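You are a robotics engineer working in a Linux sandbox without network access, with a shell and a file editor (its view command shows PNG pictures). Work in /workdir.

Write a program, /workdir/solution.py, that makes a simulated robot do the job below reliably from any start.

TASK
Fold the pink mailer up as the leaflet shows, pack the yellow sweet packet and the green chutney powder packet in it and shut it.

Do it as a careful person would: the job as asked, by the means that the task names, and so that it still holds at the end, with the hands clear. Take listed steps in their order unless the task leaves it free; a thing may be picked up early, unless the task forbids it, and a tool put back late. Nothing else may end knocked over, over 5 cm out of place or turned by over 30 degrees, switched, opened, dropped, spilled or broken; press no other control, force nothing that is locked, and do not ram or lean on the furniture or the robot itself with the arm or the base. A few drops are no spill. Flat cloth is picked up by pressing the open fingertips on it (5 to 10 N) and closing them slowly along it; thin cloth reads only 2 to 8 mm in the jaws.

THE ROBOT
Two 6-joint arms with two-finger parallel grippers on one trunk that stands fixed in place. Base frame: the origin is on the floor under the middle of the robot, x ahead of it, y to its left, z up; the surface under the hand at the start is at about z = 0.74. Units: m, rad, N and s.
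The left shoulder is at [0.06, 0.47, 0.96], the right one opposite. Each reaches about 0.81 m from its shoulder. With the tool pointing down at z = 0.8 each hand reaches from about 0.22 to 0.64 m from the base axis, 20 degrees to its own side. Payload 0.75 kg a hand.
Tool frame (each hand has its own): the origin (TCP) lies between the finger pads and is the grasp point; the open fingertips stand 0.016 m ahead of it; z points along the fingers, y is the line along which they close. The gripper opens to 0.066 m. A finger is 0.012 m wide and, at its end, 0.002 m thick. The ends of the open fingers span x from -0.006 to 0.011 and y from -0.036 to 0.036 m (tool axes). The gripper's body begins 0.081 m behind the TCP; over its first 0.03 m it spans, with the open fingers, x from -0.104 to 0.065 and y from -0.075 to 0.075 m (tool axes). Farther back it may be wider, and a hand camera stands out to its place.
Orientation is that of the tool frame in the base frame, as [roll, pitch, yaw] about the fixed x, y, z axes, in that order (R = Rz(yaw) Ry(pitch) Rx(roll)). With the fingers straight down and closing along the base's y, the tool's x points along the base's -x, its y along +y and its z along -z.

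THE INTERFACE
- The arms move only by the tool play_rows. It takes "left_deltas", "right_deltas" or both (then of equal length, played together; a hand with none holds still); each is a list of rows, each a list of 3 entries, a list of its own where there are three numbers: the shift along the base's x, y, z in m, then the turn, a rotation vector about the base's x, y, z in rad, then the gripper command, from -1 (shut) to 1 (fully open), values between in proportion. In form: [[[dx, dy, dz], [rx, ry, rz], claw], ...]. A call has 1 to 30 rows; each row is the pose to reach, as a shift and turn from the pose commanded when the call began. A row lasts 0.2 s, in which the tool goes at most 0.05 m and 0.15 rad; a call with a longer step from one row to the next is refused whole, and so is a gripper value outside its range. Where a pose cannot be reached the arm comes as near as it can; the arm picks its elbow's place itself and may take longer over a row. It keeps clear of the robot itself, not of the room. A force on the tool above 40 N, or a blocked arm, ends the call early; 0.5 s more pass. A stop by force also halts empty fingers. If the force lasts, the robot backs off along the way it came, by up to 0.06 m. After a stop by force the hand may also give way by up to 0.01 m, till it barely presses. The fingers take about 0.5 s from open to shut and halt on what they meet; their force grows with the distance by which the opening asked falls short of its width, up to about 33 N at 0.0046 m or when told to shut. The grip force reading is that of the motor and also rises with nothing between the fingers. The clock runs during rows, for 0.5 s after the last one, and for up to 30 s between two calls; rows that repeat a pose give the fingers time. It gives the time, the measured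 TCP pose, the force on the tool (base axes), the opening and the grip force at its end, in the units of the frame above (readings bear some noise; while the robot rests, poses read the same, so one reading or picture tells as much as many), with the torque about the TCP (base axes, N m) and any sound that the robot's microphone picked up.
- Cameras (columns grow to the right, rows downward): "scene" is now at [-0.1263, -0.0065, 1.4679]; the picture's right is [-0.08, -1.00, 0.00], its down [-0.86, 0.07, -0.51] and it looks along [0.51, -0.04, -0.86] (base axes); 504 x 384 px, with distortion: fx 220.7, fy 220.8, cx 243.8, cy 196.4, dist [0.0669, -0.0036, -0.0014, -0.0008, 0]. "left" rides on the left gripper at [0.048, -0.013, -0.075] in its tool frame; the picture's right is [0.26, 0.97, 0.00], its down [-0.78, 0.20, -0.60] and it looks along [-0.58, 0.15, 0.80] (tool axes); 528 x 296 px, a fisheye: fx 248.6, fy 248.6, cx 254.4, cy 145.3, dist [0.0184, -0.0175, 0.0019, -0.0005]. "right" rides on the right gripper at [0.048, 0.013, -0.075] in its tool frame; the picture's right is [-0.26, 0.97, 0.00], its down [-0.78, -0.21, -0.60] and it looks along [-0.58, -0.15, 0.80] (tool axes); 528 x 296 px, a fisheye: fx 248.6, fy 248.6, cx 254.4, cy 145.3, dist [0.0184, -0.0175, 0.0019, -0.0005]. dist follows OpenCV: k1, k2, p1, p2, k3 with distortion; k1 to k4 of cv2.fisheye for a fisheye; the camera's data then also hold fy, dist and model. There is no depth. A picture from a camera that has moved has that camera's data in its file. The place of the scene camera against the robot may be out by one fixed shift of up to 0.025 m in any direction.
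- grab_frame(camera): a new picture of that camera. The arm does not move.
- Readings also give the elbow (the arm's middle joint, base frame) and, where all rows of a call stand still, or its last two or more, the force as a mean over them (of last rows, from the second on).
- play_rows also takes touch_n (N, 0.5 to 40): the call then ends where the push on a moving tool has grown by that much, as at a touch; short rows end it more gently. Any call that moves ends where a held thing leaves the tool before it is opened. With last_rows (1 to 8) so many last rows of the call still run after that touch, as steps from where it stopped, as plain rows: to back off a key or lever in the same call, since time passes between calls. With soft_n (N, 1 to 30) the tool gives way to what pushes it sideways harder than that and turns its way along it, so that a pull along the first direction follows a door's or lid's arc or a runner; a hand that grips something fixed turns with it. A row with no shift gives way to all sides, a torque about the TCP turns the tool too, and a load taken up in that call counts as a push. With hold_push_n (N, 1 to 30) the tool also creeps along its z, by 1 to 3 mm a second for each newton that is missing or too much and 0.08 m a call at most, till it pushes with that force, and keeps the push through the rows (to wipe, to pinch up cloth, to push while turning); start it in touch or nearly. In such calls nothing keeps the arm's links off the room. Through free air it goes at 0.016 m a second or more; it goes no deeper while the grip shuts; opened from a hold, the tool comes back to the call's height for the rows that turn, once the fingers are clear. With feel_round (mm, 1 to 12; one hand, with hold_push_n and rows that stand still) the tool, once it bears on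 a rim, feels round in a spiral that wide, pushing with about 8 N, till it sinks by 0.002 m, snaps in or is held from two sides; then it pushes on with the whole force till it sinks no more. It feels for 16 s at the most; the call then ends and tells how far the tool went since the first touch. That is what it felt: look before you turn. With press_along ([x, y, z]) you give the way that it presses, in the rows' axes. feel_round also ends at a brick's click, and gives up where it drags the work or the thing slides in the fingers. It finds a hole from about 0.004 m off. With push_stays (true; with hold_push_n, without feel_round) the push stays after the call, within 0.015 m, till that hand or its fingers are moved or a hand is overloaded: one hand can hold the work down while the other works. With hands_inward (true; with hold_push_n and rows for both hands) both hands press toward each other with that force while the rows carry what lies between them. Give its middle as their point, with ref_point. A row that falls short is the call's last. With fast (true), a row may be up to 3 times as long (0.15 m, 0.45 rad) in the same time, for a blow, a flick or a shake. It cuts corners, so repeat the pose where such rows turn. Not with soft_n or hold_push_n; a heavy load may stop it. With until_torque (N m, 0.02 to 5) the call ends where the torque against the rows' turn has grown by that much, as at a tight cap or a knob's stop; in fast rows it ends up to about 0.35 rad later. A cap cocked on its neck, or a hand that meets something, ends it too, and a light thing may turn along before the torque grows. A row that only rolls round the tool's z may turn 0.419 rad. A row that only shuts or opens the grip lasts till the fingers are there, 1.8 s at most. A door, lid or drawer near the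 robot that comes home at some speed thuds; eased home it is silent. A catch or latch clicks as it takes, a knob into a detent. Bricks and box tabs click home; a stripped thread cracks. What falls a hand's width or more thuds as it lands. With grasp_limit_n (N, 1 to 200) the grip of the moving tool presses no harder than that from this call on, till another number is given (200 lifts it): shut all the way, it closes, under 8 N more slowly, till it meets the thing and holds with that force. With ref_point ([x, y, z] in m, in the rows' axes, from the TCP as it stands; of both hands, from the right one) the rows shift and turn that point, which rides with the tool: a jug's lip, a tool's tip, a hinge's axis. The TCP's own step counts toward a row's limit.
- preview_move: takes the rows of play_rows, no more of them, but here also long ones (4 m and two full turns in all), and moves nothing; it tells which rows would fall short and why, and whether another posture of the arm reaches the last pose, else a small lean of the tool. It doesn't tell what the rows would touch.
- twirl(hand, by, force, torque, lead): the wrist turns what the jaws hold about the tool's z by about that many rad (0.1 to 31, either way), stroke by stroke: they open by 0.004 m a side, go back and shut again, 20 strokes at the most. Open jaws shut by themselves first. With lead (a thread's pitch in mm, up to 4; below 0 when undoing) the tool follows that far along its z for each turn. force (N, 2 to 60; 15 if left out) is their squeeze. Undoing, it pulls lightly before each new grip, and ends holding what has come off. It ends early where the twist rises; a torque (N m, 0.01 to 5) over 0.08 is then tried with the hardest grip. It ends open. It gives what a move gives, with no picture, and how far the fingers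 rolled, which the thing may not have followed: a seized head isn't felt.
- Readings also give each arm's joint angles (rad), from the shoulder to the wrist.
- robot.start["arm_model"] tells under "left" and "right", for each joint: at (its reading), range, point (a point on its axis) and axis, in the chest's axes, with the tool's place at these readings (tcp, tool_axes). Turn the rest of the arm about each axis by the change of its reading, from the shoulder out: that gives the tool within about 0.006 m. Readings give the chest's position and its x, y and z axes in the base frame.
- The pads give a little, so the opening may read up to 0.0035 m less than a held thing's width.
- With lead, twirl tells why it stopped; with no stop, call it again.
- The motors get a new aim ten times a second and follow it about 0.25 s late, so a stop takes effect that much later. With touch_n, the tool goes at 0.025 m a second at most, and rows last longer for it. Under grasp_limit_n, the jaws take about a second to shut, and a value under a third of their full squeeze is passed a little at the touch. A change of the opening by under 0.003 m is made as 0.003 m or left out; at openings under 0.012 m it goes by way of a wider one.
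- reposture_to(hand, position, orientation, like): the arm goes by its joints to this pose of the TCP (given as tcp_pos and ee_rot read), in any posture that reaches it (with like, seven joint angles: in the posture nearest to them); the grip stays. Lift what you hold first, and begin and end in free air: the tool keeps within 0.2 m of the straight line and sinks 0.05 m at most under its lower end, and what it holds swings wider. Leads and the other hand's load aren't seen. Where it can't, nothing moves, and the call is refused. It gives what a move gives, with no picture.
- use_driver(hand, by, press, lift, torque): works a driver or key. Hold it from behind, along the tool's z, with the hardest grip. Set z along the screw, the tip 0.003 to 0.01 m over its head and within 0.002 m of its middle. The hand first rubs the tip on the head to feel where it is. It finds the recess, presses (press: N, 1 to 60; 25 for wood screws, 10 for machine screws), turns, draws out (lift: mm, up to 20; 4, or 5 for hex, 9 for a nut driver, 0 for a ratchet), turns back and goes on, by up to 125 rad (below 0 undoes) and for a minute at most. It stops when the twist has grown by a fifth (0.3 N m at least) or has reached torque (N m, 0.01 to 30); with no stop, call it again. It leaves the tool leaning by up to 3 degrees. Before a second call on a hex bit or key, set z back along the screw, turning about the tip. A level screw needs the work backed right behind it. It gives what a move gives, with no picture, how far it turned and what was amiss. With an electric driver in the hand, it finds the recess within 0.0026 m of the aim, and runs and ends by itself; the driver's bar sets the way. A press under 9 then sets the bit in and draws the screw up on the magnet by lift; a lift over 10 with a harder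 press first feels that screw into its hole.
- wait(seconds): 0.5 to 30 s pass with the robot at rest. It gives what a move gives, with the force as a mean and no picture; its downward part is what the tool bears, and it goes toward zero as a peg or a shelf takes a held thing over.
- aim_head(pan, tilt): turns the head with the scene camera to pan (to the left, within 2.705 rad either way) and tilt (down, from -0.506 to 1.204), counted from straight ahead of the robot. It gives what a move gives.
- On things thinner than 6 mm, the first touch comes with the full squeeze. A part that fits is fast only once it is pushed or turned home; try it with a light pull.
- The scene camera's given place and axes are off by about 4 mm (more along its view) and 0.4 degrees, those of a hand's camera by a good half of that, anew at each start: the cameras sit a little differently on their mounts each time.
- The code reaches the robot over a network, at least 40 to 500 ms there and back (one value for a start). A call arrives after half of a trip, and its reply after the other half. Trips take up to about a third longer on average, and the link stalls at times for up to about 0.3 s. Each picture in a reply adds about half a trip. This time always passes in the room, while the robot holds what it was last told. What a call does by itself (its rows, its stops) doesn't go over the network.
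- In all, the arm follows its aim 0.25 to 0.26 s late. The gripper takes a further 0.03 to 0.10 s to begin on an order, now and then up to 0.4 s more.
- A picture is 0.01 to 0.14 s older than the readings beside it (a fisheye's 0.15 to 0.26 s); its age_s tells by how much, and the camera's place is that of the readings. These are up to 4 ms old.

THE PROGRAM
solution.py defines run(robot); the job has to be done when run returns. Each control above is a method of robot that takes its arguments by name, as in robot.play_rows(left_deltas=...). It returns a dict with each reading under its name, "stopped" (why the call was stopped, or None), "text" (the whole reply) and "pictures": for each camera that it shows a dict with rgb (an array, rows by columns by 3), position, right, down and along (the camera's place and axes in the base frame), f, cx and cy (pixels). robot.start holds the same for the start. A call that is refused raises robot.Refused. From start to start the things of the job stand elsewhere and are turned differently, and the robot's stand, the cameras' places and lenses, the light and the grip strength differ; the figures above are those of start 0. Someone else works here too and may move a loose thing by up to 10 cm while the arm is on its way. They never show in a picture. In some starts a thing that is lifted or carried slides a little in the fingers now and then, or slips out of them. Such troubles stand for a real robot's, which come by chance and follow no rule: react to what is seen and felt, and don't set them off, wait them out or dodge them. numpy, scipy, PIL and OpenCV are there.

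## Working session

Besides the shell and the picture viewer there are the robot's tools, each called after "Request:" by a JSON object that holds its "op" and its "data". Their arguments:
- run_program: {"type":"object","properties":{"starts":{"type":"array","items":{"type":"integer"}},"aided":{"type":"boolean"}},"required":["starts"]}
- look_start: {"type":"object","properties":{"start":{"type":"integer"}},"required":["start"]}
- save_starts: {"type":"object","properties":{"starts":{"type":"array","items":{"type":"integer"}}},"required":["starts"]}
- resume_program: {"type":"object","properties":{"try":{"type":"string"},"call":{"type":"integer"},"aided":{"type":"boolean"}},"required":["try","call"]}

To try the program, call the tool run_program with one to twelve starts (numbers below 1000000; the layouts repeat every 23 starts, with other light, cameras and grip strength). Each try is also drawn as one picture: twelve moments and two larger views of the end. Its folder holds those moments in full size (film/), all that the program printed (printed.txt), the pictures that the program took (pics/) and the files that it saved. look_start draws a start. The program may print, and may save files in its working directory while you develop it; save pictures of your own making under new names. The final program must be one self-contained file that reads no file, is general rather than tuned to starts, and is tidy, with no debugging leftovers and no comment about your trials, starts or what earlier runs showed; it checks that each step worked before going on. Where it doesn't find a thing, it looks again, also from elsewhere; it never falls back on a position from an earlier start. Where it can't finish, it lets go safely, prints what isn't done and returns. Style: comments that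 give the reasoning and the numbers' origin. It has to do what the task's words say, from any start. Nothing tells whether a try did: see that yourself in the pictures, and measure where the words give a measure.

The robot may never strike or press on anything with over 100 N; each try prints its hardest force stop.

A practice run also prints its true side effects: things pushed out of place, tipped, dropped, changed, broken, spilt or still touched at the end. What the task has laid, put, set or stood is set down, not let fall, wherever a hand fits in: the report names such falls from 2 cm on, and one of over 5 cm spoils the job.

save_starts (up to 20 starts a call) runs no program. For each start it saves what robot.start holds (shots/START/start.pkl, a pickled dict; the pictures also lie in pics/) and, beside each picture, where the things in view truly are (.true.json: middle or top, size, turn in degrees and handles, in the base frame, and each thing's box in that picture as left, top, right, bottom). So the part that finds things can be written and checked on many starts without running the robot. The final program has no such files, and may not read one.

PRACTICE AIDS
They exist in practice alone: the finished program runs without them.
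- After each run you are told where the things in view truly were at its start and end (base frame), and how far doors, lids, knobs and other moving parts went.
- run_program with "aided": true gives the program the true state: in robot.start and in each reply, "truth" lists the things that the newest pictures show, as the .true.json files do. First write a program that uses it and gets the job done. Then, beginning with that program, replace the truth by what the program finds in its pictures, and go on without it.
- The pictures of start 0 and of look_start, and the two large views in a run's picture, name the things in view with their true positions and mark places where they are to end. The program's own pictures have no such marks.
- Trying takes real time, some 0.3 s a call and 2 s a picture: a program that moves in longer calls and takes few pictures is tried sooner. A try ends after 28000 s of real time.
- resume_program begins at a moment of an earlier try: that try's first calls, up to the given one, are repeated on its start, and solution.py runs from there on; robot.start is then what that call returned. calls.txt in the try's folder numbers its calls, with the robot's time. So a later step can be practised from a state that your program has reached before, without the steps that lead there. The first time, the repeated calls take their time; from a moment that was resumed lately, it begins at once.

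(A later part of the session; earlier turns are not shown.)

Request:
{"op": "run_program", "data": {"starts": [47,49,50,52,53,54,58,59,61,62,63,64], "aided": true}}

```text
start 47: the program ran to its end; ended at 946 s after 444 calls; force stops 0; side effects: none; picture: runs/066_start47/film.png
truly, at the start (base frame, m): pink mailer middle [0.34, 0.027, 0.741], turned -68.0 degrees; yellow sweet packet middle [0.391, 0.265, 0.751], turned -25.0 degrees; pink mailer inside top [0.344, 0.028, 0.743], turned -68.0 degrees; green chutney powder packet middle [0.279, -0.272, 0.749], turned -178.0 degrees; pink mailer right front ear middle [0.302, -0.11, 0.741], turned to -0.0 degrees (shut 90.0, open 0.0); pink mailer left back ear middle [0.378, 0.163, 0.741], turned to 0.0 degrees (shut 90.0, open 0.0); pink mailer right outer wall middle [0.386, -0.087, 0.741], turned to -0.0 degrees (shut 90.0, open 0.0); pink mailer right wall top middle [0.399, -0.119, 0.741], turned to 0.0 degrees (shut 90.0, open 0.0); pink mailer right inner wall middle [0.412, -0.151, 0.741], turned to 0.0 degrees (shut 90.0, open 0.0); pink mailer left wall top middle [0.281, 0.173, 0.741], turned to 0.0 degrees (shut 90.0, open 0.0); pink mailer left outer wall middle [0.294, 0.14, 0.741], turned to -0.0 degrees (shut 90.0, open 0.0); pink mailer left inner wall middle [0.268, 0.204, 0.741], turned to 0.0 degrees (shut 90.0, open 0.0); pink mailer left lid wing middle [0.464, 0.187, 0.741], turned to 0.0 degrees (shut 90.0, open 0.0); pink mailer front wall middle [0.259, -0.006, 0.741], turned to 0.0 degrees (shut 90.0, open 0.0); pink mailer back wall middle [0.422, 0.06, 0.741], turned to -0.0 degrees (shut 90.0, open 0.0); pink mailer right back ear middle [0.462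, -0.045, 0.741], turned to 0.0 degrees (shut 90.0, open 0.0)
truly, at the end (base frame, m): pink mailer right wall top middle [0.384, -0.092, 0.804], turned to 90.6 degrees (shut 90.0, open 0.0); pink mailer left wall top middle [0.385, 0.084, 0.805], turned to 89.2 degrees (shut 90.0, open 0.0); pink mailer right outer wall middle [0.384, -0.095, 0.773], turned to 89.6 degrees (shut 90.0, open 0.0); pink mailer left outer wall middle [0.385, 0.087, 0.773], turned to 89.6 degrees (shut 90.0, open 0.0); pink mailer right inner wall middle [0.384, -0.088, 0.773], turned to 88.7 degrees (shut 90.0, open 0.0); pink mailer left inner wall middle [0.385, 0.08, 0.774], turned to 90.2 degrees (shut 90.0, open 0.0); pink mailer lid middle [0.385, -0.004, 0.802], turned to 91.2 degrees (shut 90.0, open 0.0); pink mailer front wall middle [0.328, -0.004, 0.773], turned to 89.2 degrees (shut 90.0, open 0.0); leaflet middle [0.754, 0.049, 0.873], turned -88.0 degrees
truly, parts that move: pink mailer right front ear turns from 90 (shut) to 0 (open) degrees: -0 at the start, -56 to 156.8 on the way, 89.5 at the end; pink mailer left back ear turns from 90 (shut) to 0 (open) degrees: 0 at the start, -51.8 to 141.1 on the way, 89.5 at the end; pink mailer right outer wall turns from 90 (shut) to 0 (open) degrees: -0 at the start, -0.1 to 90.5 on the way, 89.6 at the end; pink mailer right wall top turns from 90 (shut) to 0 (open) degrees: 0 at the start, 0 to 98.9 on the way, 90.6 at the end; pink mailer right inner wall turns from 90 (shut) to 0 (open) degrees: 0 at the start, 0 to 109.4 on the way, 88.7 at the end; pink mailer left wall top turns from 90 (shut) to 0 (open) degrees: 0 at the start, -0.4 to 97.8 on the way, 89.2 at the end; pink mailer left outer wall turns from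 90 (shut) to 0 (open) degrees: -0 at the start, -0 to 90.4 on the way, 89.6 at the end; pink mailer left inner wall turns from 90 (shut) to 0 (open) degrees: 0 at the start, 0 to 109.7 on the way, 90.2 at the end
done {'rfe': 90, 'lbe': 90, 'row': 90, 'rwt': 91, 'riw': 89, 'lwt': 89, 'low': 90, 'liw': 90, 'lw': 89, 'fw': 89, 'bw': 91, 'rbe': 90, 'lfe': 90, 'l': 91, 'f': 88, 'rw': 89}

start 49: the program ran to its end; ended at 956 s after 425 calls; force stops 0; side effects: none; picture: runs/066_start49/film.png
truly, at the start (base frame, m): pink mailer middle [0.334, -0.015, 0.741], turned -90.0 degrees; yellow sweet packet middle [0.421, 0.313, 0.751], turned 158.0 degrees; pink mailer inside top [0.338, -0.015, 0.743], turned -90.0 degrees; green chutney powder packet middle [0.551, -0.204, 0.749], turned -39.0 degrees; pink mailer left wall top middle [0.334, 0.143, 0.741], turned to 0.0 degrees (shut 90.0, open 0.0); pink mailer left outer wall middle [0.334, 0.108, 0.741], turned to -0.0 degrees (shut 90.0, open 0.0); pink mailer left inner wall middle [0.334, 0.177, 0.741], turned to 0.0 degrees (shut 90.0, open 0.0); pink mailer left front ear middle [0.248, 0.098, 0.741], turned to -0.0 degrees (shut 90.0, open 0.0); pink mailer right front ear middle [0.248, -0.127, 0.741], turned to -0.0 degrees (shut 90.0, open 0.0); pink mailer left back ear middle [0.421, 0.098, 0.741], turned to 0.0 degrees (shut 90.0, open 0.0); pink mailer right outer wall middle [0.334, -0.137, 0.741], turned to -0.0 degrees (shut 90.0, open 0.0); pink mailer front wall middle [0.247, -0.015, 0.741], turned to 0.0 degrees (shut 90.0, open 0.0); pink mailer right wall top middle [0.334, -0.172, 0.741], turned to 0.0 degrees (shut 90.0, open 0.0); pink mailer right inner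 wall middle [0.334, -0.206, 0.741], turned to 0.0 degrees (shut 90.0, open 0.0); pink mailer right back ear middle [0.421, -0.127, 0.741], turned to 0.0 degrees (shut 90.0, open 0.0); pink mailer back wall middle [0.423, -0.015, 0.741], turned to -0.0 degrees (shut 90.0, open 0.0)
truly, at the end (base frame, m): pink mailer left wall top middle [0.384, 0.094, 0.805], turned to 89.0 degrees (shut 90.0, open 0.0); pink mailer right wall top middle [0.385, -0.082, 0.804], turned to 92.4 degrees (shut 90.0, open 0.0); pink mailer left outer wall middle [0.384, 0.097, 0.773], turned to 89.6 degrees (shut 90.0, open 0.0); pink mailer right outer wall middle [0.385, -0.085, 0.773], turned to 89.6 degrees (shut 90.0, open 0.0); pink mailer left inner wall middle [0.384, 0.09, 0.774], turned to 90.3 degrees (shut 90.0, open 0.0); pink mailer right inner wall middle [0.385, -0.078, 0.773], turned to 87.0 degrees (shut 90.0, open 0.0); pink mailer lid middle [0.385, 0.006, 0.802], turned to 91.2 degrees (shut 90.0, open 0.0); pink mailer front wall middle [0.328, 0.006, 0.773], turned to 89.2 degrees (shut 90.0, open 0.0); leaflet middle [0.748, 0.076, 0.873], turned -91.0 degrees
truly, parts that move: pink mailer left wall top turns from 90 (shut) to 0 (open) degrees: 0 at the start, -0.2 to 97.8 on the way, 89 at the end; pink mailer left outer wall turns from 90 (shut) to 0 (open) degrees: -0 at the start, -0 to 90.4 on the way, 89.6 at the end; pink mailer left inner wall turns from 90 (shut) to 0 (open) degrees: 0 at the start, 0 to 109 on the way, 90.3 at the end; pink mailer left front ear turns from 90 (shut) to 0 (open) degrees: -0 at the start, -62.7 to 151.5 on the way, 89.5 at the end; pink mailer right front ear turns from 90 (shut) to 0 (open) degrees: -0 at the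 start, -62.7 to 155 on the way, 89.5 at the end; pink mailer left back ear turns from 90 (shut) to 0 (open) degrees: 0 at the start, -51.6 to 151.1 on the way, 89.5 at the end; pink mailer right outer wall turns from 90 (shut) to 0 (open) degrees: -0 at the start, -0.1 to 90.5 on the way, 89.6 at the end; pink mailer front wall turns from 90 (shut) to 0 (open) degrees: 0 at the start, 0 to 156 on the way, 89.2 at the end
done {'lwt': 89, 'low': 90, 'liw': 90, 'lfe': 90, 'rfe': 90, 'lbe': 90, 'row': 90, 'fw': 89, 'rwt': 92, 'riw': 87, 'rbe': 90, 'bw': 91, 'rw': 89, 'lw': 89, 'l': 91, 'f': 88}

start 50: the program ran to its end; ended at 979 s after 419 calls; force stops 0; side effects: none; picture: runs/066_start50/film.png
truly, at the start (base frame, m): pink mailer middle [0.338, -0.066, 0.741], turned -79.0 degrees; yellow sweet packet middle [0.48, 0.184, 0.751], turned 83.0 degrees; pink mailer inside top [0.342, -0.065, 0.743], turned -79.0 degrees; green chutney powder packet middle [0.526, -0.288, 0.749], turned 75.0 degrees; pink mailer left back ear middle [0.402, 0.061, 0.741], turned to 0.0 degrees (shut 90.0, open 0.0); pink mailer left wall top middle [0.309, 0.089, 0.741], turned to 0.0 degrees (shut 90.0, open 0.0); pink mailer left inner wall middle [0.303, 0.123, 0.741], turned to 0.0 degrees (shut 90.0, open 0.0); pink mailer left lid wing middle [0.491, 0.067, 0.741], turned to 0.0 degrees (shut 90.0, open 0.0); pink mailer left outer wall middle [0.315, 0.055, 0.741], turned to -0.0 degrees (shut 90.0, open 0.0); pink mailer back wall middle [0.425, -0.05, 0.741], turned to -0.0 degrees (shut 90.0, open 0.0); pink mailer lid middle [0.509, -0.034, 0.741], turned to -0.0 degrees (shut 90.0, open 0.0); pink mailer left front ear middle [0.232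, 0.029, 0.741], turned to -0.0 degrees (shut 90.0, open 0.0); pink mailer right front ear middle [0.273, -0.192, 0.741], turned to -0.0 degrees (shut 90.0, open 0.0); pink mailer right outer wall middle [0.36, -0.186, 0.741], turned to -0.0 degrees (shut 90.0, open 0.0); pink mailer tuck flap middle [0.591, -0.019, 0.741], turned to -0.0 degrees (shut 90.0, open 0.0); pink mailer right wall top middle [0.367, -0.221, 0.741], turned to 0.0 degrees (shut 90.0, open 0.0)
truly, at the end (base frame, m): pink mailer right wall top middle [0.392, -0.088, 0.805], turned to 86.6 degrees (shut 90.0, open 0.0); pink mailer left wall top middle [0.391, 0.088, 0.805], turned to 88.1 degrees (shut 90.0, open 0.0); pink mailer left outer wall middle [0.391, 0.091, 0.773], turned to 89.6 degrees (shut 90.0, open 0.0); pink mailer right outer wall middle [0.392, -0.091, 0.773], turned to 89.6 degrees (shut 90.0, open 0.0); pink mailer right inner wall middle [0.392, -0.084, 0.774], turned to 92.7 degrees (shut 90.0, open 0.0); pink mailer left inner wall middle [0.391, 0.084, 0.774], turned to 91.2 degrees (shut 90.0, open 0.0); pink mailer lid middle [0.392, 0.0, 0.802], turned to 91.2 degrees (shut 90.0, open 0.0); pink mailer front wall middle [0.335, -0.001, 0.773], turned to 89.2 degrees (shut 90.0, open 0.0); leaflet middle [0.765, 0.007, 0.873], turned -90.0 degrees
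truly, parts that move: pink mailer left back ear turns from 90 (shut) to 0 (open) degrees: 0 at the start, -51.9 to 140.4 on the way, 89.5 at the end; pink mailer left wall top turns from 90 (shut) to 0 (open) degrees: 0 at the start, 0 to 97.9 on the way, 88.1 at the end; pink mailer left inner wall turns from 90 (shut) to 0 (open) degrees: 0 at the start, 0 to 109.4 on the way, 91.2 at the end; pink mailer left lid wing turns from 90 (shut) to 0 (open) degrees: 0 at the start, 0 to 92.3 on the way, 89 at the end; pink mailer left outer wall turns from 90 (shut) to 0 (open) degrees: -0 at the start, -0 to 90.4 on the way, 89.6 at the end; pink mailer back wall turns from 90 (shut) to 0 (open) degrees: -0 at the start, -0 to 154.7 on the way, 91.2 at the end; pink mailer lid turns from 90 (shut) to 0 (open) degrees: -0 at the start, -0.4 to 91.2 on the way, 91.2 at the end; pink mailer left front ear turns from 90 (shut) to 0 (open) degrees: -0 at the start, -48.1 to 152.3 on the way, 89.5 at the end
done {'lbe': 90, 'lwt': 88, 'liw': 91, 'lw': 89, 'low': 90, 'bw': 91, 'l': 91, 'lfe': 90, 'rfe': 90, 'row': 90, 'f': 88, 'rwt': 87, 'riw': 93, 'rbe': 90, 'fw': 89, 'rw': 89}

start 52: the program ran to its end; ended at 751 s after 341 calls; force stops 0; side effects: sweet box right side is still touched; sweet box right inner is still touched; sweet box left side is still touched; sweet box left inner is still touched; picture: runs/066_start52/film.png
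truly, at the start (base frame, m): pink mailer middle [0.294, -0.01, 0.741], turned -118.0 degrees; yellow sweet packet middle [0.522, 0.22, 0.751], turned -86.0 degrees; pink mailer inside top [0.297, -0.012, 0.743], turned -118.0 degrees; green chutney powder packet middle [0.32, -0.263, 0.749], turned -11.0 degrees; pink mailer left inner wall middle [0.382, 0.159, 0.741], turned to 0.0 degrees (shut 90.0, open 0.0); pink mailer left wall top middle [0.366, 0.129, 0.741], turned to 0.0 degrees (shut 90.0, open 0.0); pink mailer left outer wall middle [0.35, 0.098, 0.741], turned to -0.0 degrees (shut 90.0, open 0.0); pink mailer left front ear middle [0.269, 0.129, 0.741], turned to -0.0 degrees (shut 90.0, open 0.0); pink mailer left back ear middle [0.422, 0.049, 0.741], turned to 0.0 degrees (shut 90.0, open 0.0); pink mailer right back ear middle [0.318, -0.15, 0.741], turned to 0.0 degrees (shut 90.0, open 0.0); pink mailer left lid wing middle [0.496, 0.0, 0.741], turned to 0.0 degrees (shut 90.0, open 0.0); pink mailer front wall middle [0.216, 0.03, 0.741], turned to 0.0 degrees (shut 90.0, open 0.0); pink mailer right lid wing middle [0.401, -0.182, 0.741], turned to 0.0 degrees (shut 90.0, open 0.0); pink mailer right outer wall middle [0.237, -0.119, 0.741], turned to -0.0 degrees (shut 90.0, open 0.0); pink mailer right wall top middle [0.221, -0.15, 0.741], turned to 0.0 degrees (shut 90.0, open 0.0); pink mailer back wall middle [0.372, -0.051, 0.741], turned to -0.0 degrees (shut 90.0, open 0.0)
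truly, at the end (base frame, m): pink mailer middle [0.392, 0.001, 0.741], turned -89.0 degrees; yellow sweet packet middle [0.589, 0.283, 0.751], turned 0.0 degrees; pink mailer inside top [0.396, 0.001, 0.743], turned -89.0 degrees; green chutney powder packet middle [0.589, -0.277, 0.749], turned 180.0 degrees; pink mailer right inner wall middle [0.393, -0.073, 0.774], turned to 61.5 degrees (shut 90.0, open 0.0); pink mailer left inner wall middle [0.391, 0.076, 0.775], turned to 65.5 degrees (shut 90.0, open 0.0); pink mailer left outer wall middle [0.391, 0.092, 0.773], turned to 89.1 degrees (shut 90.0, open 0.0); pink mailer right outer wall middle [0.393, -0.09, 0.773], turned to 89.9 degrees (shut 90.0, open 0.0); pink mailer right front ear middle [0.362, -0.087, 0.771], turned to 90.2 degrees (shut 90.0, open 0.0); pink mailer right wall top middle [0.393, -0.086, 0.804], turned to 98.3 degrees (shut 90.0, open 0.0); pink mailer left wall top middle [0.391, 0.089, 0.804], turned to 96.2 degrees (shut 90.0, open 0.0); pink mailer right back ear middle [0.426, -0.086, 0.773], turned to 89.5 degrees (shut 90.0, open 0.0); pink mailer front wall middle [0.336, 0.0, 0.773], turned to 91.1 degrees (shut 90.0, open 0.0); pink mailer back wall middle [0.45, 0.002, 0.773], turned to 87.7 degrees (shut 90.0, open 0.0); pink mailer left lid wing middle [0.448, 0.104, 0.86], turned to 9.7 degrees (shut 90.0, open 0.0); pink mailer right lid wing middle [0.454, -0.101, 0.86], turned to 1.4 degrees (shut 90.0, open 0.0)
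truly, parts that move: pink mailer left inner wall turns from 90 (shut) to 0 (open) degrees: 0 at the start, 0 to 65.5 on the way, 65.5 at the end; pink mailer left wall top turns from 90 (shut) to 0 (open) degrees: 0 at the start, 0 to 98.2 on the way, 96.2 at the end; pink mailer left outer wall turns from 90 (shut) to 0 (open) degrees: -0 at the start, -0.1 to 90.4 on the way, 89.1 at the end; pink mailer left front ear turns from 90 (shut) to 0 (open) degrees: -0 at the start, -50.1 to 152.5 on the way, 89.5 at the end; pink mailer left back ear turns from 90 (shut) to 0 (open) degrees: 0 at the start, -51.5 to 143.5 on the way, 89.4 at the end; pink mailer right back ear turns from 90 (shut) to 0 (open) degrees: 0 at the start, -53.3 to 148.6 on the way, 89.5 at the end; pink mailer left lid wing turns from 90 (shut) to 0 (open) degrees: 0 at the start, 0 to 32.9 on the way, 9.7 at the end; pink mailer front wall turns from 90 (shut) to 0 (open) degrees: 0 at the start, 0 to 152.4 on the way, 91.1 at the end
Trying to make room: the green packet has moved.
Trying to roll the sides in: it found no way there; nothing moved.
Trying to roll the sides in: it found no way there; nothing moved.
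Trying to roll the sides in: it found no way there; nothing moved.
Trying to roll the sides in: it found no way there; nothing moved.
Trying to roll the sides in: it found no way there; nothing moved.
Trying to roll the sides in: it found no way there; nothing moved.
FAILED 12 roll the sides in gave up

start 53: the program ran to its end; ended at 146 s after 95 calls; force stops 0; side effects: none; picture: runs/066_start53/film.png
truly, at the start (base frame, m): pink mailer middle [0.377, -0.113, 0.741], turned -96.0 degrees; yellow sweet packet middle [0.333, 0.194, 0.751], turned 15.0 degrees; pink mailer inside top [0.381, -0.114, 0.743], turned -96.0 degrees; green chutney powder packet middle [0.47, -0.326, 0.749], turned -63.0 degrees; pink mailer left outer wall middle [0.389, 0.009, 0.741], turned to -0.0 degrees (shut 90.0, open 0.0); pink mailer left wall top middle [0.393, 0.043, 0.741], turned to 0.0 degrees (shut 90.0, open 0.0); pink mailer left front ear middle [0.302, 0.007, 0.741], turned to -0.0 degrees (shut 90.0, open 0.0); pink mailer left inner wall middle [0.396, 0.078, 0.741], turned to 0.0 degrees (shut 90.0, open 0.0); pink mailer right back ear middle [0.453, -0.233, 0.741], turned to 0.0 degrees (shut 90.0, open 0.0); pink mailer right wall top middle [0.362, -0.27, 0.741], turned to 0.0 degrees (shut 90.0, open 0.0); pink mailer right inner wall middle [0.359, -0.304, 0.741], turned to 0.0 degrees (shut 90.0, open 0.0); pink mailer right outer wall middle [0.366, -0.235, 0.741], turned to -0.0 degrees (shut 90.0, open 0.0); pink mailer right lid wing middle [0.542, -0.232, 0.741], turned to 0.0 degrees (shut 90.0, open 0.0); pink mailer left back ear middle [0.475, -0.01, 0.741], turned to 0.0 degrees (shut 90.0, open 0.0); pink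 mailer front wall middle [0.29, -0.105, 0.741], turned to 0.0 degrees (shut 90.0, open 0.0); pink mailer back wall middle [0.465, -0.122, 0.741], turned to -0.0 degrees (shut 90.0, open 0.0)
truly, at the end (base frame, m): pink mailer middle [0.377, -0.113, 0.741], turned -96.0 degrees; yellow sweet packet middle [0.333, 0.194, 0.751], turned 15.0 degrees; pink mailer inside top [0.381, -0.114, 0.743], turned -96.0 degrees; green chutney powder packet middle [0.47, -0.326, 0.749], turned -63.0 degrees; pink mailer right inner wall middle [0.359, -0.304, 0.741], turned to 0.0 degrees (shut 90.0, open 0.0); pink mailer left inner wall middle [0.396, 0.078, 0.741], turned to 0.0 degrees (shut 90.0, open 0.0); pink mailer right wall top middle [0.362, -0.27, 0.741], turned to 0.0 degrees (shut 90.0, open 0.0); pink mailer left wall top middle [0.393, 0.043, 0.741], turned to 0.0 degrees (shut 90.0, open 0.0); pink mailer right outer wall middle [0.366, -0.235, 0.741], turned to -0.0 degrees (shut 90.0, open 0.0); pink mailer left outer wall middle [0.389, 0.009, 0.741], turned to -0.0 degrees (shut 90.0, open 0.0); pink mailer right front ear middle [0.28, -0.217, 0.741], turned to -0.0 degrees (shut 90.0, open 0.0); pink mailer left front ear middle [0.302, 0.007, 0.741], turned to -0.0 degrees (shut 90.0, open 0.0); pink mailer right back ear middle [0.453, -0.233, 0.741], turned to 0.0 degrees (shut 90.0, open 0.0); pink mailer left back ear middle [0.475, -0.01, 0.741], turned to 0.0 degrees (shut 90.0, open 0.0); pink mailer left lid wing middle [0.561, -0.028, 0.741], turned to 0.0 degrees (shut 90.0, open 0.0); pink mailer right lid wing middle [0.542, -0.232, 0.741], turned to 0.0 degrees (shut 90.0, open 0.0)
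truly, parts that move: pink mailer left outer wall turns from 90 (shut) to 0 (open) degrees: -0 at the start, -0 to -0 on the way, -0 at the end; pink mailer left wall top turns from 90 (shut) to 0 (open) degrees: 0 at the start, 0 to 0 on the way, 0 at the end; pink mailer left front ear turns from 90 (shut) to 0 (open) degrees: -0 at the start, -0 to -0 on the way, -0 at the end; pink mailer left inner wall turns from 90 (shut) to 0 (open) degrees: 0 at the start, 0 to 0 on the way, 0 at the end; pink mailer right back ear turns from 90 (shut) to 0 (open) degrees: 0 at the start, 0 to 0 on the way, 0 at the end; pink mailer right wall top turns from 90 (shut) to 0 (open) degrees: 0 at the start, 0 to 0 on the way, 0 at the end; pink mailer right inner wall turns from 90 (shut) to 0 (open) degrees: 0 at the start, 0 to 0 on the way, 0 at the end; pink mailer right outer wall turns from 90 (shut) to 0 (open) degrees: -0 at the start, -0 to -0 on the way, -0 at the end
Trying to make room: the yellow packet has moved.
Trying to make room: the yellow packet has moved.
Trying to make room: the yellow packet has moved.
Trying to make room: the yellow packet has moved.
Trying to make room: the yellow packet has moved.
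FAILED 1 make room gave up

start 54: the program ran to its end; ended at 928 s after 450 calls; force stops 0; side effects: none; picture: runs/066_start54/film.png
truly, at the start (base frame, m): pink mailer middle [0.358, 0.1, 0.741], turned -111.0 degrees; yellow sweet packet middle [0.33, 0.367, 0.751], turned 20.0 degrees; pink mailer inside top [0.362, 0.099, 0.743], turned -111.0 degrees; green chutney powder packet middle [0.485, -0.229, 0.749], turned 177.0 degrees; pink mailer right inner wall middle [0.289, -0.078, 0.741], turned to 0.0 degrees (shut 90.0, open 0.0); pink mailer right wall top middle [0.301, -0.046, 0.741], turned to 0.0 degrees (shut 90.0, open 0.0); pink mailer right back ear middle [0.398, -0.036, 0.741], turned to 0.0 degrees (shut 90.0, open 0.0); pink mailer right outer wall middle [0.314, -0.014, 0.741], turned to -0.0 degrees (shut 90.0, open 0.0); pink mailer right lid wing middle [0.484, -0.059, 0.741], turned to 0.0 degrees (shut 90.0, open 0.0); pink mailer right front ear middle [0.237, 0.027, 0.741], turned to -0.0 degrees (shut 90.0, open 0.0); pink mailer left inner wall middle [0.428, 0.279, 0.741], turned to 0.0 degrees (shut 90.0, open 0.0); pink mailer left wall top middle [0.415, 0.247, 0.741], turned to 0.0 degrees (shut 90.0, open 0.0); pink mailer back wall middle [0.44, 0.068, 0.741], turned to -0.0 degrees (shut 90.0, open 0.0); pink mailer left outer wall middle [0.403, 0.215, 0.741], turned to -0.0 degrees (shut 90.0, open 0.0); pink mailer lid middle [0.521, 0.037, 0.741], turned to -0.0 degrees (shut 90.0, open 0.0); pink mailer left front ear middle [0.318, 0.237, 0.741], turned to -0.0 degrees (shut 90.0, open 0.0)
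truly, at the end (base frame, m): pink mailer right wall top middle [0.396, -0.088, 0.805], turned to 89.8 degrees (shut 90.0, open 0.0); pink mailer left wall top middle [0.397, 0.088, 0.805], turned to 82.5 degrees (shut 90.0, open 0.0); pink mailer right outer wall middle [0.396, -0.091, 0.773], turned to 89.6 degrees (shut 90.0, open 0.0); pink mailer left outer wall middle [0.397, 0.091, 0.773], turned to 89.6 degrees (shut 90.0, open 0.0); pink mailer right inner wall middle [0.396, -0.084, 0.774], turned to 89.6 degrees (shut 90.0, open 0.0); pink mailer left inner wall middle [0.397, 0.084, 0.774], turned to 96.8 degrees (shut 90.0, open 0.0); pink mailer lid middle [0.397, 0.0, 0.802], turned to 91.2 degrees (shut 90.0, open 0.0); pink mailer front wall middle [0.34, 0.0, 0.773], turned to 89.2 degrees (shut 90.0, open 0.0); leaflet middle [0.753, 0.083, 0.873], turned -87.0 degrees
truly, parts that move: pink mailer right inner wall turns from 90 (shut) to 0 (open) degrees: 0 at the start, 0 to 108.9 on the way, 89.6 at the end; pink mailer right wall top turns from 90 (shut) to 0 (open) degrees: 0 at the start, 0 to 98.4 on the way, 89.8 at the end; pink mailer right back ear turns from 90 (shut) to 0 (open) degrees: 0 at the start, -54 to 145.7 on the way, 89.5 at the end; pink mailer right outer wall turns from 90 (shut) to 0 (open) degrees: -0 at the start, -0.1 to 90.5 on the way, 89.6 at the end; pink mailer right lid wing turns from 90 (shut) to 0 (open) degrees: 0 at the start, 0 to 92.5 on the way, 89 at the end; pink mailer right front ear turns from 90 (shut) to 0 (open) degrees: -0 at the start, -51.3 to 155.5 on the way, 89.5 at the end; pink mailer left inner wall turns from 90 (shut) to 0 (open) degrees: 0 at the start, 0 to 109.5 on the way, 96.8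 at the end; pink mailer left wall top turns from 90 (shut) to 0 (open) degrees: 0 at the start, 0 to 98 on the way, 82.5 at the end
done {'riw': 90, 'rwt': 90, 'rbe': 90, 'row': 90, 'rw': 89, 'rfe': 90, 'liw': 97, 'lwt': 82, 'bw': 91, 'low': 90, 'l': 91, 'lfe': 90, 'fw': 89, 'lbe': 90, 'lw': 89, 'f': 88}

start 58: the program ran to its end; ended at 1399 s after 558 calls; force stops 0; side effects: none; picture: runs/066_start58/film.png
truly, at the start (base frame, m): pink mailer middle [0.305, 0.051, 0.741], turned -93.0 degrees; yellow sweet packet middle [0.401, 0.285, 0.751], turned -81.0 degrees; pink mailer inside top [0.309, 0.051, 0.743], turned -93.0 degrees; green chutney powder packet middle [0.438, -0.18, 0.749], turned 158.0 degrees; pink mailer right outer wall middle [0.299, -0.071, 0.741], turned to -0.0 degrees (shut 90.0, open 0.0); pink mailer right wall top middle [0.297, -0.106, 0.741], turned to 0.0 degrees (shut 90.0, open 0.0); pink mailer right back ear middle [0.386, -0.065, 0.741], turned to 0.0 degrees (shut 90.0, open 0.0); pink mailer right inner wall middle [0.296, -0.14, 0.741], turned to 0.0 degrees (shut 90.0, open 0.0); pink mailer left wall top middle [0.312, 0.208, 0.741], turned to 0.0 degrees (shut 90.0, open 0.0); pink mailer left inner wall middle [0.314, 0.242, 0.741], turned to 0.0 degrees (shut 90.0, open 0.0); pink mailer left outer wall middle [0.311, 0.173, 0.741], turned to -0.0 degrees (shut 90.0, open 0.0); pink mailer left back ear middle [0.397, 0.159, 0.741], turned to 0.0 degrees (shut 90.0, open 0.0); pink mailer right front ear middle [0.213, -0.057, 0.741], turned to -0.0 degrees (shut 90.0, open 0.0); pink mailer right lid wing middle [0.475, -0.06, 0.741], turned to 0.0 degrees (shut 90.0, open 0.0);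 pink mailer back wall middle [0.393, 0.047, 0.741], turned to -0.0 degrees (shut 90.0, open 0.0); pink mailer left front ear middle [0.224, 0.167, 0.741], turned to -0.0 degrees (shut 90.0, open 0.0)
truly, at the end (base frame, m): pink mailer middle [0.395, 0.0, 0.741], turned -92.0 degrees; yellow sweet packet middle [0.585, 0.313, 0.751], turned 180.0 degrees; pink mailer inside top [0.399, 0.0, 0.743], turned -92.0 degrees; green chutney powder packet middle [0.585, -0.234, 0.749], turned 180.0 degrees; pink mailer right lid wing middle [0.45, -0.105, 0.86], turned to -1.4 degrees (shut 90.0, open 0.0); pink mailer left lid wing middle [0.452, 0.1, 0.86], turned to 8.7 degrees (shut 90.0, open 0.0); pink mailer left wall top middle [0.397, 0.087, 0.805], turned to 79.9 degrees (shut 90.0, open 0.0); pink mailer right wall top middle [0.392, -0.088, 0.805], turned to 87.7 degrees (shut 90.0, open 0.0); pink mailer right outer wall middle [0.392, -0.091, 0.773], turned to 89.6 degrees (shut 90.0, open 0.0); pink mailer left outer wall middle [0.398, 0.091, 0.773], turned to 89.6 degrees (shut 90.0, open 0.0); pink mailer left inner wall middle [0.397, 0.084, 0.775], turned to 99.4 degrees (shut 90.0, open 0.0); pink mailer left front ear middle [0.366, 0.088, 0.772], turned to 89.5 degrees (shut 90.0, open 0.0); pink mailer right inner wall middle [0.392, -0.084, 0.774], turned to 92.3 degrees (shut 90.0, open 0.0); pink mailer right front ear middle [0.36, -0.087, 0.772], turned to 89.5 degrees (shut 90.0, open 0.0); pink mailer tuck flap middle [0.454, -0.002, 0.942], turned to 0.0 degrees (shut 90.0, open 0.0); pink mailer lid middle [0.452, -0.002, 0.859], turned to -0.8 degrees (shut 90.0, open 0.0)
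truly, parts that move: pink mailer right outer wall turns from 90 (shut) to 0 (open) degrees: -0 at the start, -4.1 to 90.6 on the way, 89.6 at the end; pink mailer right wall top turns from 90 (shut) to 0 (open) degrees: 0 at the start, 0 to 98.8 on the way, 87.7 at the end; pink mailer right back ear turns from 90 (shut) to 0 (open) degrees: 0 at the start, -54.3 to 146.4 on the way, 89.5 at the end; pink mailer right inner wall turns from 90 (shut) to 0 (open) degrees: 0 at the start, -0.1 to 107.6 on the way, 92.3 at the end; pink mailer left wall top turns from 90 (shut) to 0 (open) degrees: 0 at the start, 0 to 91.3 on the way, 79.9 at the end; pink mailer left inner wall turns from 90 (shut) to 0 (open) degrees: 0 at the start, 0 to 109.8 on the way, 99.4 at the end; pink mailer left outer wall turns from 90 (shut) to 0 (open) degrees: -0 at the start, -0.1 to 90.5 on the way, 89.6 at the end; pink mailer left back ear turns from 90 (shut) to 0 (open) degrees: 0 at the start, -51.8 to 152.8 on the way, 89.5 at the end
Trying to roll the sides in: the tabs have not clicked.
Trying to roll the sides in: the tabs have not clicked.
Trying to roll the sides in: the tabs have not clicked.
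Trying to roll the sides in: the tabs have not clicked.
Trying to roll the sides in: the tabs have not clicked.
FAILED 12 roll the sides in gave up

start 59: the program ran to its end; ended at 923 s after 433 calls; force stops 0; side effects: none; picture: runs/066_start59/film.png
truly, at the start (base frame, m): pink mailer middle [0.289, -0.04, 0.741], turned -81.0 degrees; yellow sweet packet middle [0.274, 0.264, 0.751], turned -56.0 degrees; pink mailer inside top [0.293, -0.04, 0.743], turned -81.0 degrees; green chutney powder packet middle [0.509, -0.317, 0.749], turned -147.0 degrees; pink mailer left back ear middle [0.357, 0.084, 0.741], turned to 0.0 degrees (shut 90.0, open 0.0); pink mailer right back ear middle [0.392, -0.138, 0.741], turned to 0.0 degrees (shut 90.0, open 0.0); pink mailer right wall top middle [0.314, -0.196, 0.741], turned to 0.0 degrees (shut 90.0, open 0.0); pink mailer right inner wall middle [0.319, -0.23, 0.741], turned to 0.0 degrees (shut 90.0, open 0.0); pink mailer right outer wall middle [0.308, -0.161, 0.741], turned to -0.0 degrees (shut 90.0, open 0.0); pink mailer left outer wall middle [0.27, 0.081, 0.741], turned to -0.0 degrees (shut 90.0, open 0.0); pink mailer left wall top middle [0.265, 0.115, 0.741], turned to 0.0 degrees (shut 90.0, open 0.0); pink mailer left inner wall middle [0.259, 0.149, 0.741], turned to 0.0 degrees (shut 90.0, open 0.0); pink mailer left lid wing middle [0.446, 0.088, 0.741], turned to 0.0 degrees (shut 90.0, open 0.0); pink mailer right lid wing middle [0.478, -0.115, 0.741], turned to 0.0 degrees (shut 90.0, open 0.0); pink mailer back wall middle [0.376, -0.027, 0.741], turned to -0.0 degrees (shut 90.0, open 0.0); pink mailer right front ear middle [0.221, -0.165, 0.741], turned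 to -0.0 degrees (shut 90.0, open 0.0)
truly, at the end (base frame, m): pink mailer right wall top middle [0.387, -0.073, 0.805], turned to 81.4 degrees (shut 90.0, open 0.0); pink mailer left wall top middle [0.386, 0.103, 0.805], turned to 88.8 degrees (shut 90.0, open 0.0); pink mailer right outer wall middle [0.387, -0.076, 0.773], turned to 89.6 degrees (shut 90.0, open 0.0); pink mailer right inner wall middle [0.387, -0.069, 0.775], turned to 97.9 degrees (shut 90.0, open 0.0); pink mailer left outer wall middle [0.386, 0.106, 0.773], turned to 89.6 degrees (shut 90.0, open 0.0); pink mailer left inner wall middle [0.386, 0.099, 0.774], turned to 90.6 degrees (shut 90.0, open 0.0); pink mailer lid middle [0.387, 0.015, 0.802], turned to 91.2 degrees (shut 90.0, open 0.0); pink mailer front wall middle [0.33, 0.015, 0.773], turned to 89.2 degrees (shut 90.0, open 0.0); leaflet middle [0.704, 0.005, 0.873], turned -88.0 degrees
truly, parts that move: pink mailer left back ear turns from 90 (shut) to 0 (open) degrees: 0 at the start, -52.1 to 134 on the way, 89.5 at the end; pink mailer right back ear turns from 90 (shut) to 0 (open) degrees: 0 at the start, -53.5 to 151.3 on the way, 89.5 at the end; pink mailer right wall top turns from 90 (shut) to 0 (open) degrees: 0 at the start, 0 to 99.2 on the way, 81.4 at the end; pink mailer right inner wall turns from 90 (shut) to 0 (open) degrees: 0 at the start, 0 to 109.3 on the way, 97.9 at the end; pink mailer right outer wall turns from 90 (shut) to 0 (open) degrees: -0 at the start, -0.1 to 90.7 on the way, 89.6 at the end; pink mailer left outer wall turns from 90 (shut) to 0 (open) degrees: -0 at the start, -0.1 to 90.6 on the way, 89.6 at the end; pink mailer left wall top turns from 90 (shut) to 0 (open) degrees: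 0 at the start, 0 to 99.2 on the way, 88.8 at the end; pink mailer left inner wall turns from 90 (shut) to 0 (open) degrees: 0 at the start, 0 to 108.4 on the way, 90.6 at the end
done {'lbe': 90, 'rbe': 90, 'rwt': 81, 'riw': 98, 'row': 90, 'low': 90, 'lwt': 89, 'liw': 91, 'lw': 89, 'rw': 89, 'bw': 91, 'rfe': 90, 'lfe': 90, 'l': 91, 'fw': 89, 'f': 88}

start 61: the program ran to its end; ended at 1043 s after 448 calls; force stops 0; side effects: none; picture: runs/066_start61/film.png
truly, at the start (base frame, m): pink mailer middle [0.317, 0.043, 0.741], turned -91.0 degrees; yellow sweet packet middle [0.507, 0.253, 0.751], turned -151.0 degrees; pink mailer inside top [0.321, 0.042, 0.743], turned -91.0 degrees; green chutney powder packet middle [0.449, -0.209, 0.749], turned 170.0 degrees; pink mailer left wall top middle [0.32, 0.2, 0.741], turned to 0.0 degrees (shut 90.0, open 0.0); pink mailer left outer wall middle [0.32, 0.165, 0.741], turned to -0.0 degrees (shut 90.0, open 0.0); pink mailer left back ear middle [0.406, 0.153, 0.741], turned to 0.0 degrees (shut 90.0, open 0.0); pink mailer left inner wall middle [0.321, 0.234, 0.741], turned to 0.0 degrees (shut 90.0, open 0.0); pink mailer right inner wall middle [0.314, -0.149, 0.741], turned to 0.0 degrees (shut 90.0, open 0.0); pink mailer right wall top middle [0.314, -0.115, 0.741], turned to 0.0 degrees (shut 90.0, open 0.0); pink mailer right outer wall middle [0.315, -0.08, 0.741], turned to -0.0 degrees (shut 90.0, open 0.0); pink mailer left lid wing middle [0.494, 0.142, 0.741], turned to 0.0 degrees (shut 90.0, open 0.0); pink mailer left front ear middle [0.233, 0.157, 0.741], turned to -0.0 degrees (shut 90.0, open 0.0); pink mailer back wall middle [0.405, 0.041, 0.741], turned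 to -0.0 degrees (shut 90.0, open 0.0); pink mailer right back ear middle [0.402, -0.072, 0.741], turned to 0.0 degrees (shut 90.0, open 0.0); pink mailer right front ear middle [0.229, -0.068, 0.741], turned to -0.0 degrees (shut 90.0, open 0.0)
truly, at the end (base frame, m): pink mailer left wall top middle [0.381, 0.087, 0.805], turned to 84.9 degrees (shut 90.0, open 0.0); pink mailer right wall top middle [0.385, -0.089, 0.804], turned to 93.1 degrees (shut 90.0, open 0.0); pink mailer left outer wall middle [0.381, 0.09, 0.773], turned to 89.6 degrees (shut 90.0, open 0.0); pink mailer right outer wall middle [0.385, -0.092, 0.773], turned to 89.6 degrees (shut 90.0, open 0.0); pink mailer left inner wall middle [0.381, 0.083, 0.774], turned to 94.5 degrees (shut 90.0, open 0.0); pink mailer right lid wing middle [0.386, -0.081, 0.779], turned to 89.0 degrees (shut 90.0, open 0.0); pink mailer right inner wall middle [0.385, -0.085, 0.773], turned to 86.3 degrees (shut 90.0, open 0.0); pink mailer lid middle [0.383, -0.001, 0.802], turned to 91.2 degrees (shut 90.0, open 0.0); pink mailer front wall middle [0.326, -0.002, 0.773], turned to 89.2 degrees (shut 90.0, open 0.0); pink mailer back wall middle [0.439, 0.0, 0.773], turned to 91.2 degrees (shut 90.0, open 0.0); leaflet middle [0.75, 0.05, 0.873], turned -93.0 degrees
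truly, parts that move: pink mailer left wall top turns from 90 (shut) to 0 (open) degrees: 0 at the start, 0 to 98 on the way, 84.9 at the end; pink mailer left outer wall turns from 90 (shut) to 0 (open) degrees: -0 at the start, -0 to 90.4 on the way, 89.6 at the end; pink mailer left back ear turns from 90 (shut) to 0 (open) degrees: 0 at the start, -51.3 to 142 on the way, 89.5 at the end; pink mailer left inner wall turns from 90 (shut) to 0 (open) degrees: 0 at the start, 0 to 109.3 on the way, 94.5 at the end; pink mailer right inner wall turns from 90 (shut) to 0 (open) degrees: 0 at the start, 0 to 109.5 on the way, 86.3 at the end; pink mailer right wall top turns from 90 (shut) to 0 (open) degrees: 0 at the start, 0 to 99.2 on the way, 93.1 at the end; pink mailer right outer wall turns from 90 (shut) to 0 (open) degrees: -0 at the start, -0.1 to 90.6 on the way, 89.6 at the end; pink mailer left lid wing turns from 90 (shut) to 0 (open) degrees: 0 at the start, 0 to 92 on the way, 89 at the end
Trying to pack the right packet: the green packet is not in the jaws.
done {'lwt': 85, 'low': 90, 'lbe': 90, 'liw': 94, 'riw': 86, 'rwt': 93, 'row': 90, 'lw': 89, 'lfe': 90, 'bw': 91, 'rbe': 90, 'rfe': 90, 'fw': 89, 'rw': 89, 'l': 91, 'f': 88}

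start 62: the program ran to its end; ended at 473 s after 247 calls; force stops 0; side effects: none; picture: runs/066_start62/film.png
truly, at the start (base frame, m): pink mailer middle [0.362, -0.042, 0.741], turned -84.0 degrees; yellow sweet packet middle [0.5, 0.2, 0.751], turned -108.0 degrees; pink mailer inside top [0.366, -0.041, 0.743], turned -84.0 degrees; green chutney powder packet middle [0.564, -0.233, 0.749], turned 87.0 degrees; pink mailer left wall top middle [0.345, 0.115, 0.741], turned to 0.0 degrees (shut 90.0, open 0.0); pink mailer left inner wall middle [0.341, 0.149, 0.741], turned to 0.0 degrees (shut 90.0, open 0.0); pink mailer right front ear middle [0.289, -0.163, 0.741], turned to -0.0 degrees (shut 90.0, open 0.0); pink mailer left outer wall middle [0.349, 0.08, 0.741], turned to -0.0 degrees (shut 90.0, open 0.0); pink mailer right outer wall middle [0.376, -0.163, 0.741], turned to -0.0 degrees (shut 90.0, open 0.0); pink mailer right wall top middle [0.38, -0.198, 0.741], turned to 0.0 degrees (shut 90.0, open 0.0); pink mailer left front ear middle [0.264, 0.06, 0.741], turned to -0.0 degrees (shut 90.0, open 0.0); pink mailer right inner wall middle [0.384, -0.232, 0.741], turned to 0.0 degrees (shut 90.0, open 0.0); pink mailer front wall middle [0.275, -0.051, 0.741], turned to 0.0 degrees (shut 90.0, open 0.0); pink mailer left back ear middle [0.436, 0.08, 0.741], turned to 0.0 degrees (shut 90.0, open 0.0); pink mailer right back ear middle [0.461, -0.144, 0.741], turned to 0.0 degrees (shut 90.0, open 0.0); pink mailer back wall middle [0.45, -0.032, 0.741], turned to -0.0 degrees (shut 90.0, open 0.0)
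truly, at the end (base frame, m): pink mailer middle [0.404, -0.004, 0.741], turned -91.0 degrees; yellow sweet packet middle [0.597, 0.258, 0.751], turned 0.0 degrees; pink mailer inside top [0.408, -0.004, 0.743], turned -91.0 degrees; green chutney powder packet middle [0.564, -0.233, 0.749], turned 87.0 degrees; pink mailer left lid wing middle [0.483, 0.097, 0.858], turned to 9.9 degrees (shut 90.0, open 0.0); pink mailer right lid wing middle [0.483, -0.108, 0.857], turned to 0.1 degrees (shut 90.0, open 0.0); pink mailer left inner wall middle [0.408, 0.188, 0.742], turned to -0.0 degrees (shut 90.0, open 0.0); pink mailer right inner wall middle [0.4, -0.195, 0.742], turned to -0.0 degrees (shut 90.0, open 0.0); pink mailer left wall top middle [0.407, 0.154, 0.742], turned to 0.3 degrees (shut 90.0, open 0.0); pink mailer right wall top middle [0.4, -0.161, 0.742], turned to 0.7 degrees (shut 90.0, open 0.0); pink mailer left front ear middle [0.356, 0.108, 0.772], turned to 20.0 degrees (shut 90.0, open 0.0); pink mailer right front ear middle [0.331, -0.112, 0.771], turned to -28.0 degrees (shut 90.0, open 0.0); pink mailer left outer wall middle [0.406, 0.119, 0.742], turned to 0.0 degrees (shut 90.0, open 0.0); pink mailer right outer wall middle [0.401, -0.126, 0.742], turned to 0.0 degrees (shut 90.0, open 0.0); pink mailer left back ear middle [0.444, 0.082, 0.776], turned to 91.8 degrees (shut 90.0, open 0.0); pink mailer right back ear middle [0.475, -0.115, 0.769], turned to -27.5 degrees (shut 90.0, open 0.0)
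truly, parts that move: pink mailer left wall top turns from 90 (shut) to 0 (open) degrees: 0 at the start, 0 to 0.4 on the way, 0.3 at the end; pink mailer left inner wall turns from 90 (shut) to 0 (open) degrees: 0 at the start, 0 to 0 on the way, -0 at the end; pink mailer right front ear turns from 90 (shut) to 0 (open) degrees: -0 at the start, -59.5 to 30.9 on the way, -28 at the end; pink mailer left outer wall turns from 90 (shut) to 0 (open) degrees: -0 at the start, -0 to 0.8 on the way, 0 at the end; pink mailer right outer wall turns from 90 (shut) to 0 (open) degrees: -0 at the start, -0.1 to 0.1 on the way, 0 at the end; pink mailer right wall top turns from 90 (shut) to 0 (open) degrees: 0 at the start, 0 to 0.8 on the way, 0.7 at the end; pink mailer left front ear turns from 90 (shut) to 0 (open) degrees: -0 at the start, -59.5 to 46.5 on the way, 20 at the end; pink mailer right inner wall turns from 90 (shut) to 0 (open) degrees: 0 at the start, 0 to 0 on the way, -0 at the end
Trying to fold the left ears: an ear has not stayed in.
BAD 7 fold the left ears [('left front ear', 20.0)]

start 63: the program ran to its end; ended at 690 s after 322 calls; force stops 0; side effects: sweet box right side is still touched; sweet box right inner is still touched; sweet box left side is still touched; sweet box left inner is still touched; picture: runs/066_start63/film.png
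truly, at the start (base frame, m): pink mailer middle [0.355, 0.023, 0.741], turned -101.0 degrees; yellow sweet packet middle [0.552, 0.301, 0.751], turned -77.0 degrees; pink mailer inside top [0.359, 0.023, 0.743], turned -101.0 degrees; green chutney powder packet middle [0.513, -0.212, 0.749], turned -106.0 degrees; pink mailer right back ear middle [0.419, -0.103, 0.741], turned to 0.0 degrees (shut 90.0, open 0.0); pink mailer right outer wall middle [0.332, -0.097, 0.741], turned to -0.0 degrees (shut 90.0, open 0.0); pink mailer right wall top middle [0.325, -0.131, 0.741], turned to 0.0 degrees (shut 90.0, open 0.0); pink mailer left wall top middle [0.385, 0.178, 0.741], turned to 0.0 degrees (shut 90.0, open 0.0); pink mailer left inner wall middle [0.392, 0.212, 0.741], turned to 0.0 degrees (shut 90.0, open 0.0); pink mailer left outer wall middle [0.379, 0.144, 0.741], turned to -0.0 degrees (shut 90.0, open 0.0); pink mailer right inner wall middle [0.319, -0.165, 0.741], turned to 0.0 degrees (shut 90.0, open 0.0); pink mailer right lid wing middle [0.507, -0.111, 0.741], turned to 0.0 degrees (shut 90.0, open 0.0); pink mailer left front ear middle [0.292, 0.15, 0.741], turned to -0.0 degrees (shut 90.0, open 0.0); pink mailer back wall middle [0.442, 0.007, 0.741], turned to -0.0 degrees (shut 90.0, open 0.0); pink mailer left back ear middle [0.462, 0.117, 0.741], turned to 0.0 degrees (shut 90.0, open 0.0); pink mailer right front ear middle [0.249, -0.07, 0.741], turned to -0.0 degrees (shut 90.0, open 0.0)
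truly, at the end (base frame, m): pink mailer middle [0.391, 0.0, 0.742], turned -89.0 degrees; yellow sweet packet middle [0.592, 0.354, 0.751], turned 179.0 degrees; pink mailer inside top [0.395, 0.001, 0.743], turned -89.0 degrees; green chutney powder packet middle [0.587, -0.221, 0.749], turned 180.0 degrees; pink mailer right inner wall middle [0.392, -0.074, 0.775], turned to 63.5 degrees (shut 90.0, open 0.0); pink mailer left inner wall middle [0.389, 0.075, 0.775], turned to 64.2 degrees (shut 90.0, open 0.0); pink mailer right outer wall middle [0.393, -0.091, 0.773], turned to 89.1 degrees (shut 90.0, open 0.0); pink mailer left outer wall middle [0.389, 0.092, 0.773], turned to 89.1 degrees (shut 90.0, open 0.0); pink mailer right front ear middle [0.362, -0.088, 0.771], turned to 89.5 degrees (shut 90.0, open 0.0); pink mailer right wall top middle [0.393, -0.088, 0.804], turned to 97.6 degrees (shut 90.0, open 0.0); pink mailer right back ear middle [0.426, -0.086, 0.773], turned to 89.4 degrees (shut 90.0, open 0.0); pink mailer left back ear middle [0.422, 0.089, 0.773], turned to 89.6 degrees (shut 90.0, open 0.0); pink mailer left wall top middle [0.389, 0.089, 0.804], turned to 97.1 degrees (shut 90.0, open 0.0); pink mailer front wall middle [0.335, -0.001, 0.773], turned to 91.2 degrees (shut 90.0, open 0.0); pink mailer back wall middle [0.449, 0.002, 0.773], turned to 87.2 degrees (shut 90.0, open 0.0); pink mailer left lid wing middle [0.446, 0.104, 0.86], turned to 11.5 degrees (shut 90.0, open 0.0)
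truly, parts that move: pink mailer right back ear turns from 90 (shut) to 0 (open) degrees: 0 at the start, -53.6 to 144 on the way, 89.4 at the end; pink mailer right outer wall turns from 90 (shut) to 0 (open) degrees: -0 at the start, -0.1 to 90.6 on the way, 89.1 at the end; pink mailer right wall top turns from 90 (shut) to 0 (open) degrees: 0 at the start, 0 to 98.5 on the way, 97.6 at the end; pink mailer left wall top turns from 90 (shut) to 0 (open) degrees: 0 at the start, 0 to 98.1 on the way, 97.1 at the end; pink mailer left inner wall turns from 90 (shut) to 0 (open) degrees: 0 at the start, 0 to 64.2 on the way, 64.2 at the end; pink mailer left outer wall turns from 90 (shut) to 0 (open) degrees: -0 at the start, -0 to 90.4 on the way, 89.1 at the end; pink mailer right inner wall turns from 90 (shut) to 0 (open) degrees: 0 at the start, 0 to 63.5 on the way, 63.5 at the end; pink mailer right lid wing turns from 90 (shut) to 0 (open) degrees: 0 at the start, 0 to 0.1 on the way, 0.1 at the end
Trying to roll the sides in: it found no way there; nothing moved.
Trying to roll the sides in: it found no way there; nothing moved.
Trying to roll the sides in: it found no way there; nothing moved.
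Trying to roll the sides in: it found no way there; nothing moved.
Trying to roll the sides in: it found no way there; nothing moved.
Trying to roll the sides in: it found no way there; nothing moved.
FAILED 12 roll the sides in gave up

start 64: the program ran to its end; ended at 1282 s after 528 calls; force stops 2, the hardest at 46 N; side effects: none; picture: runs/066_start64/film.png
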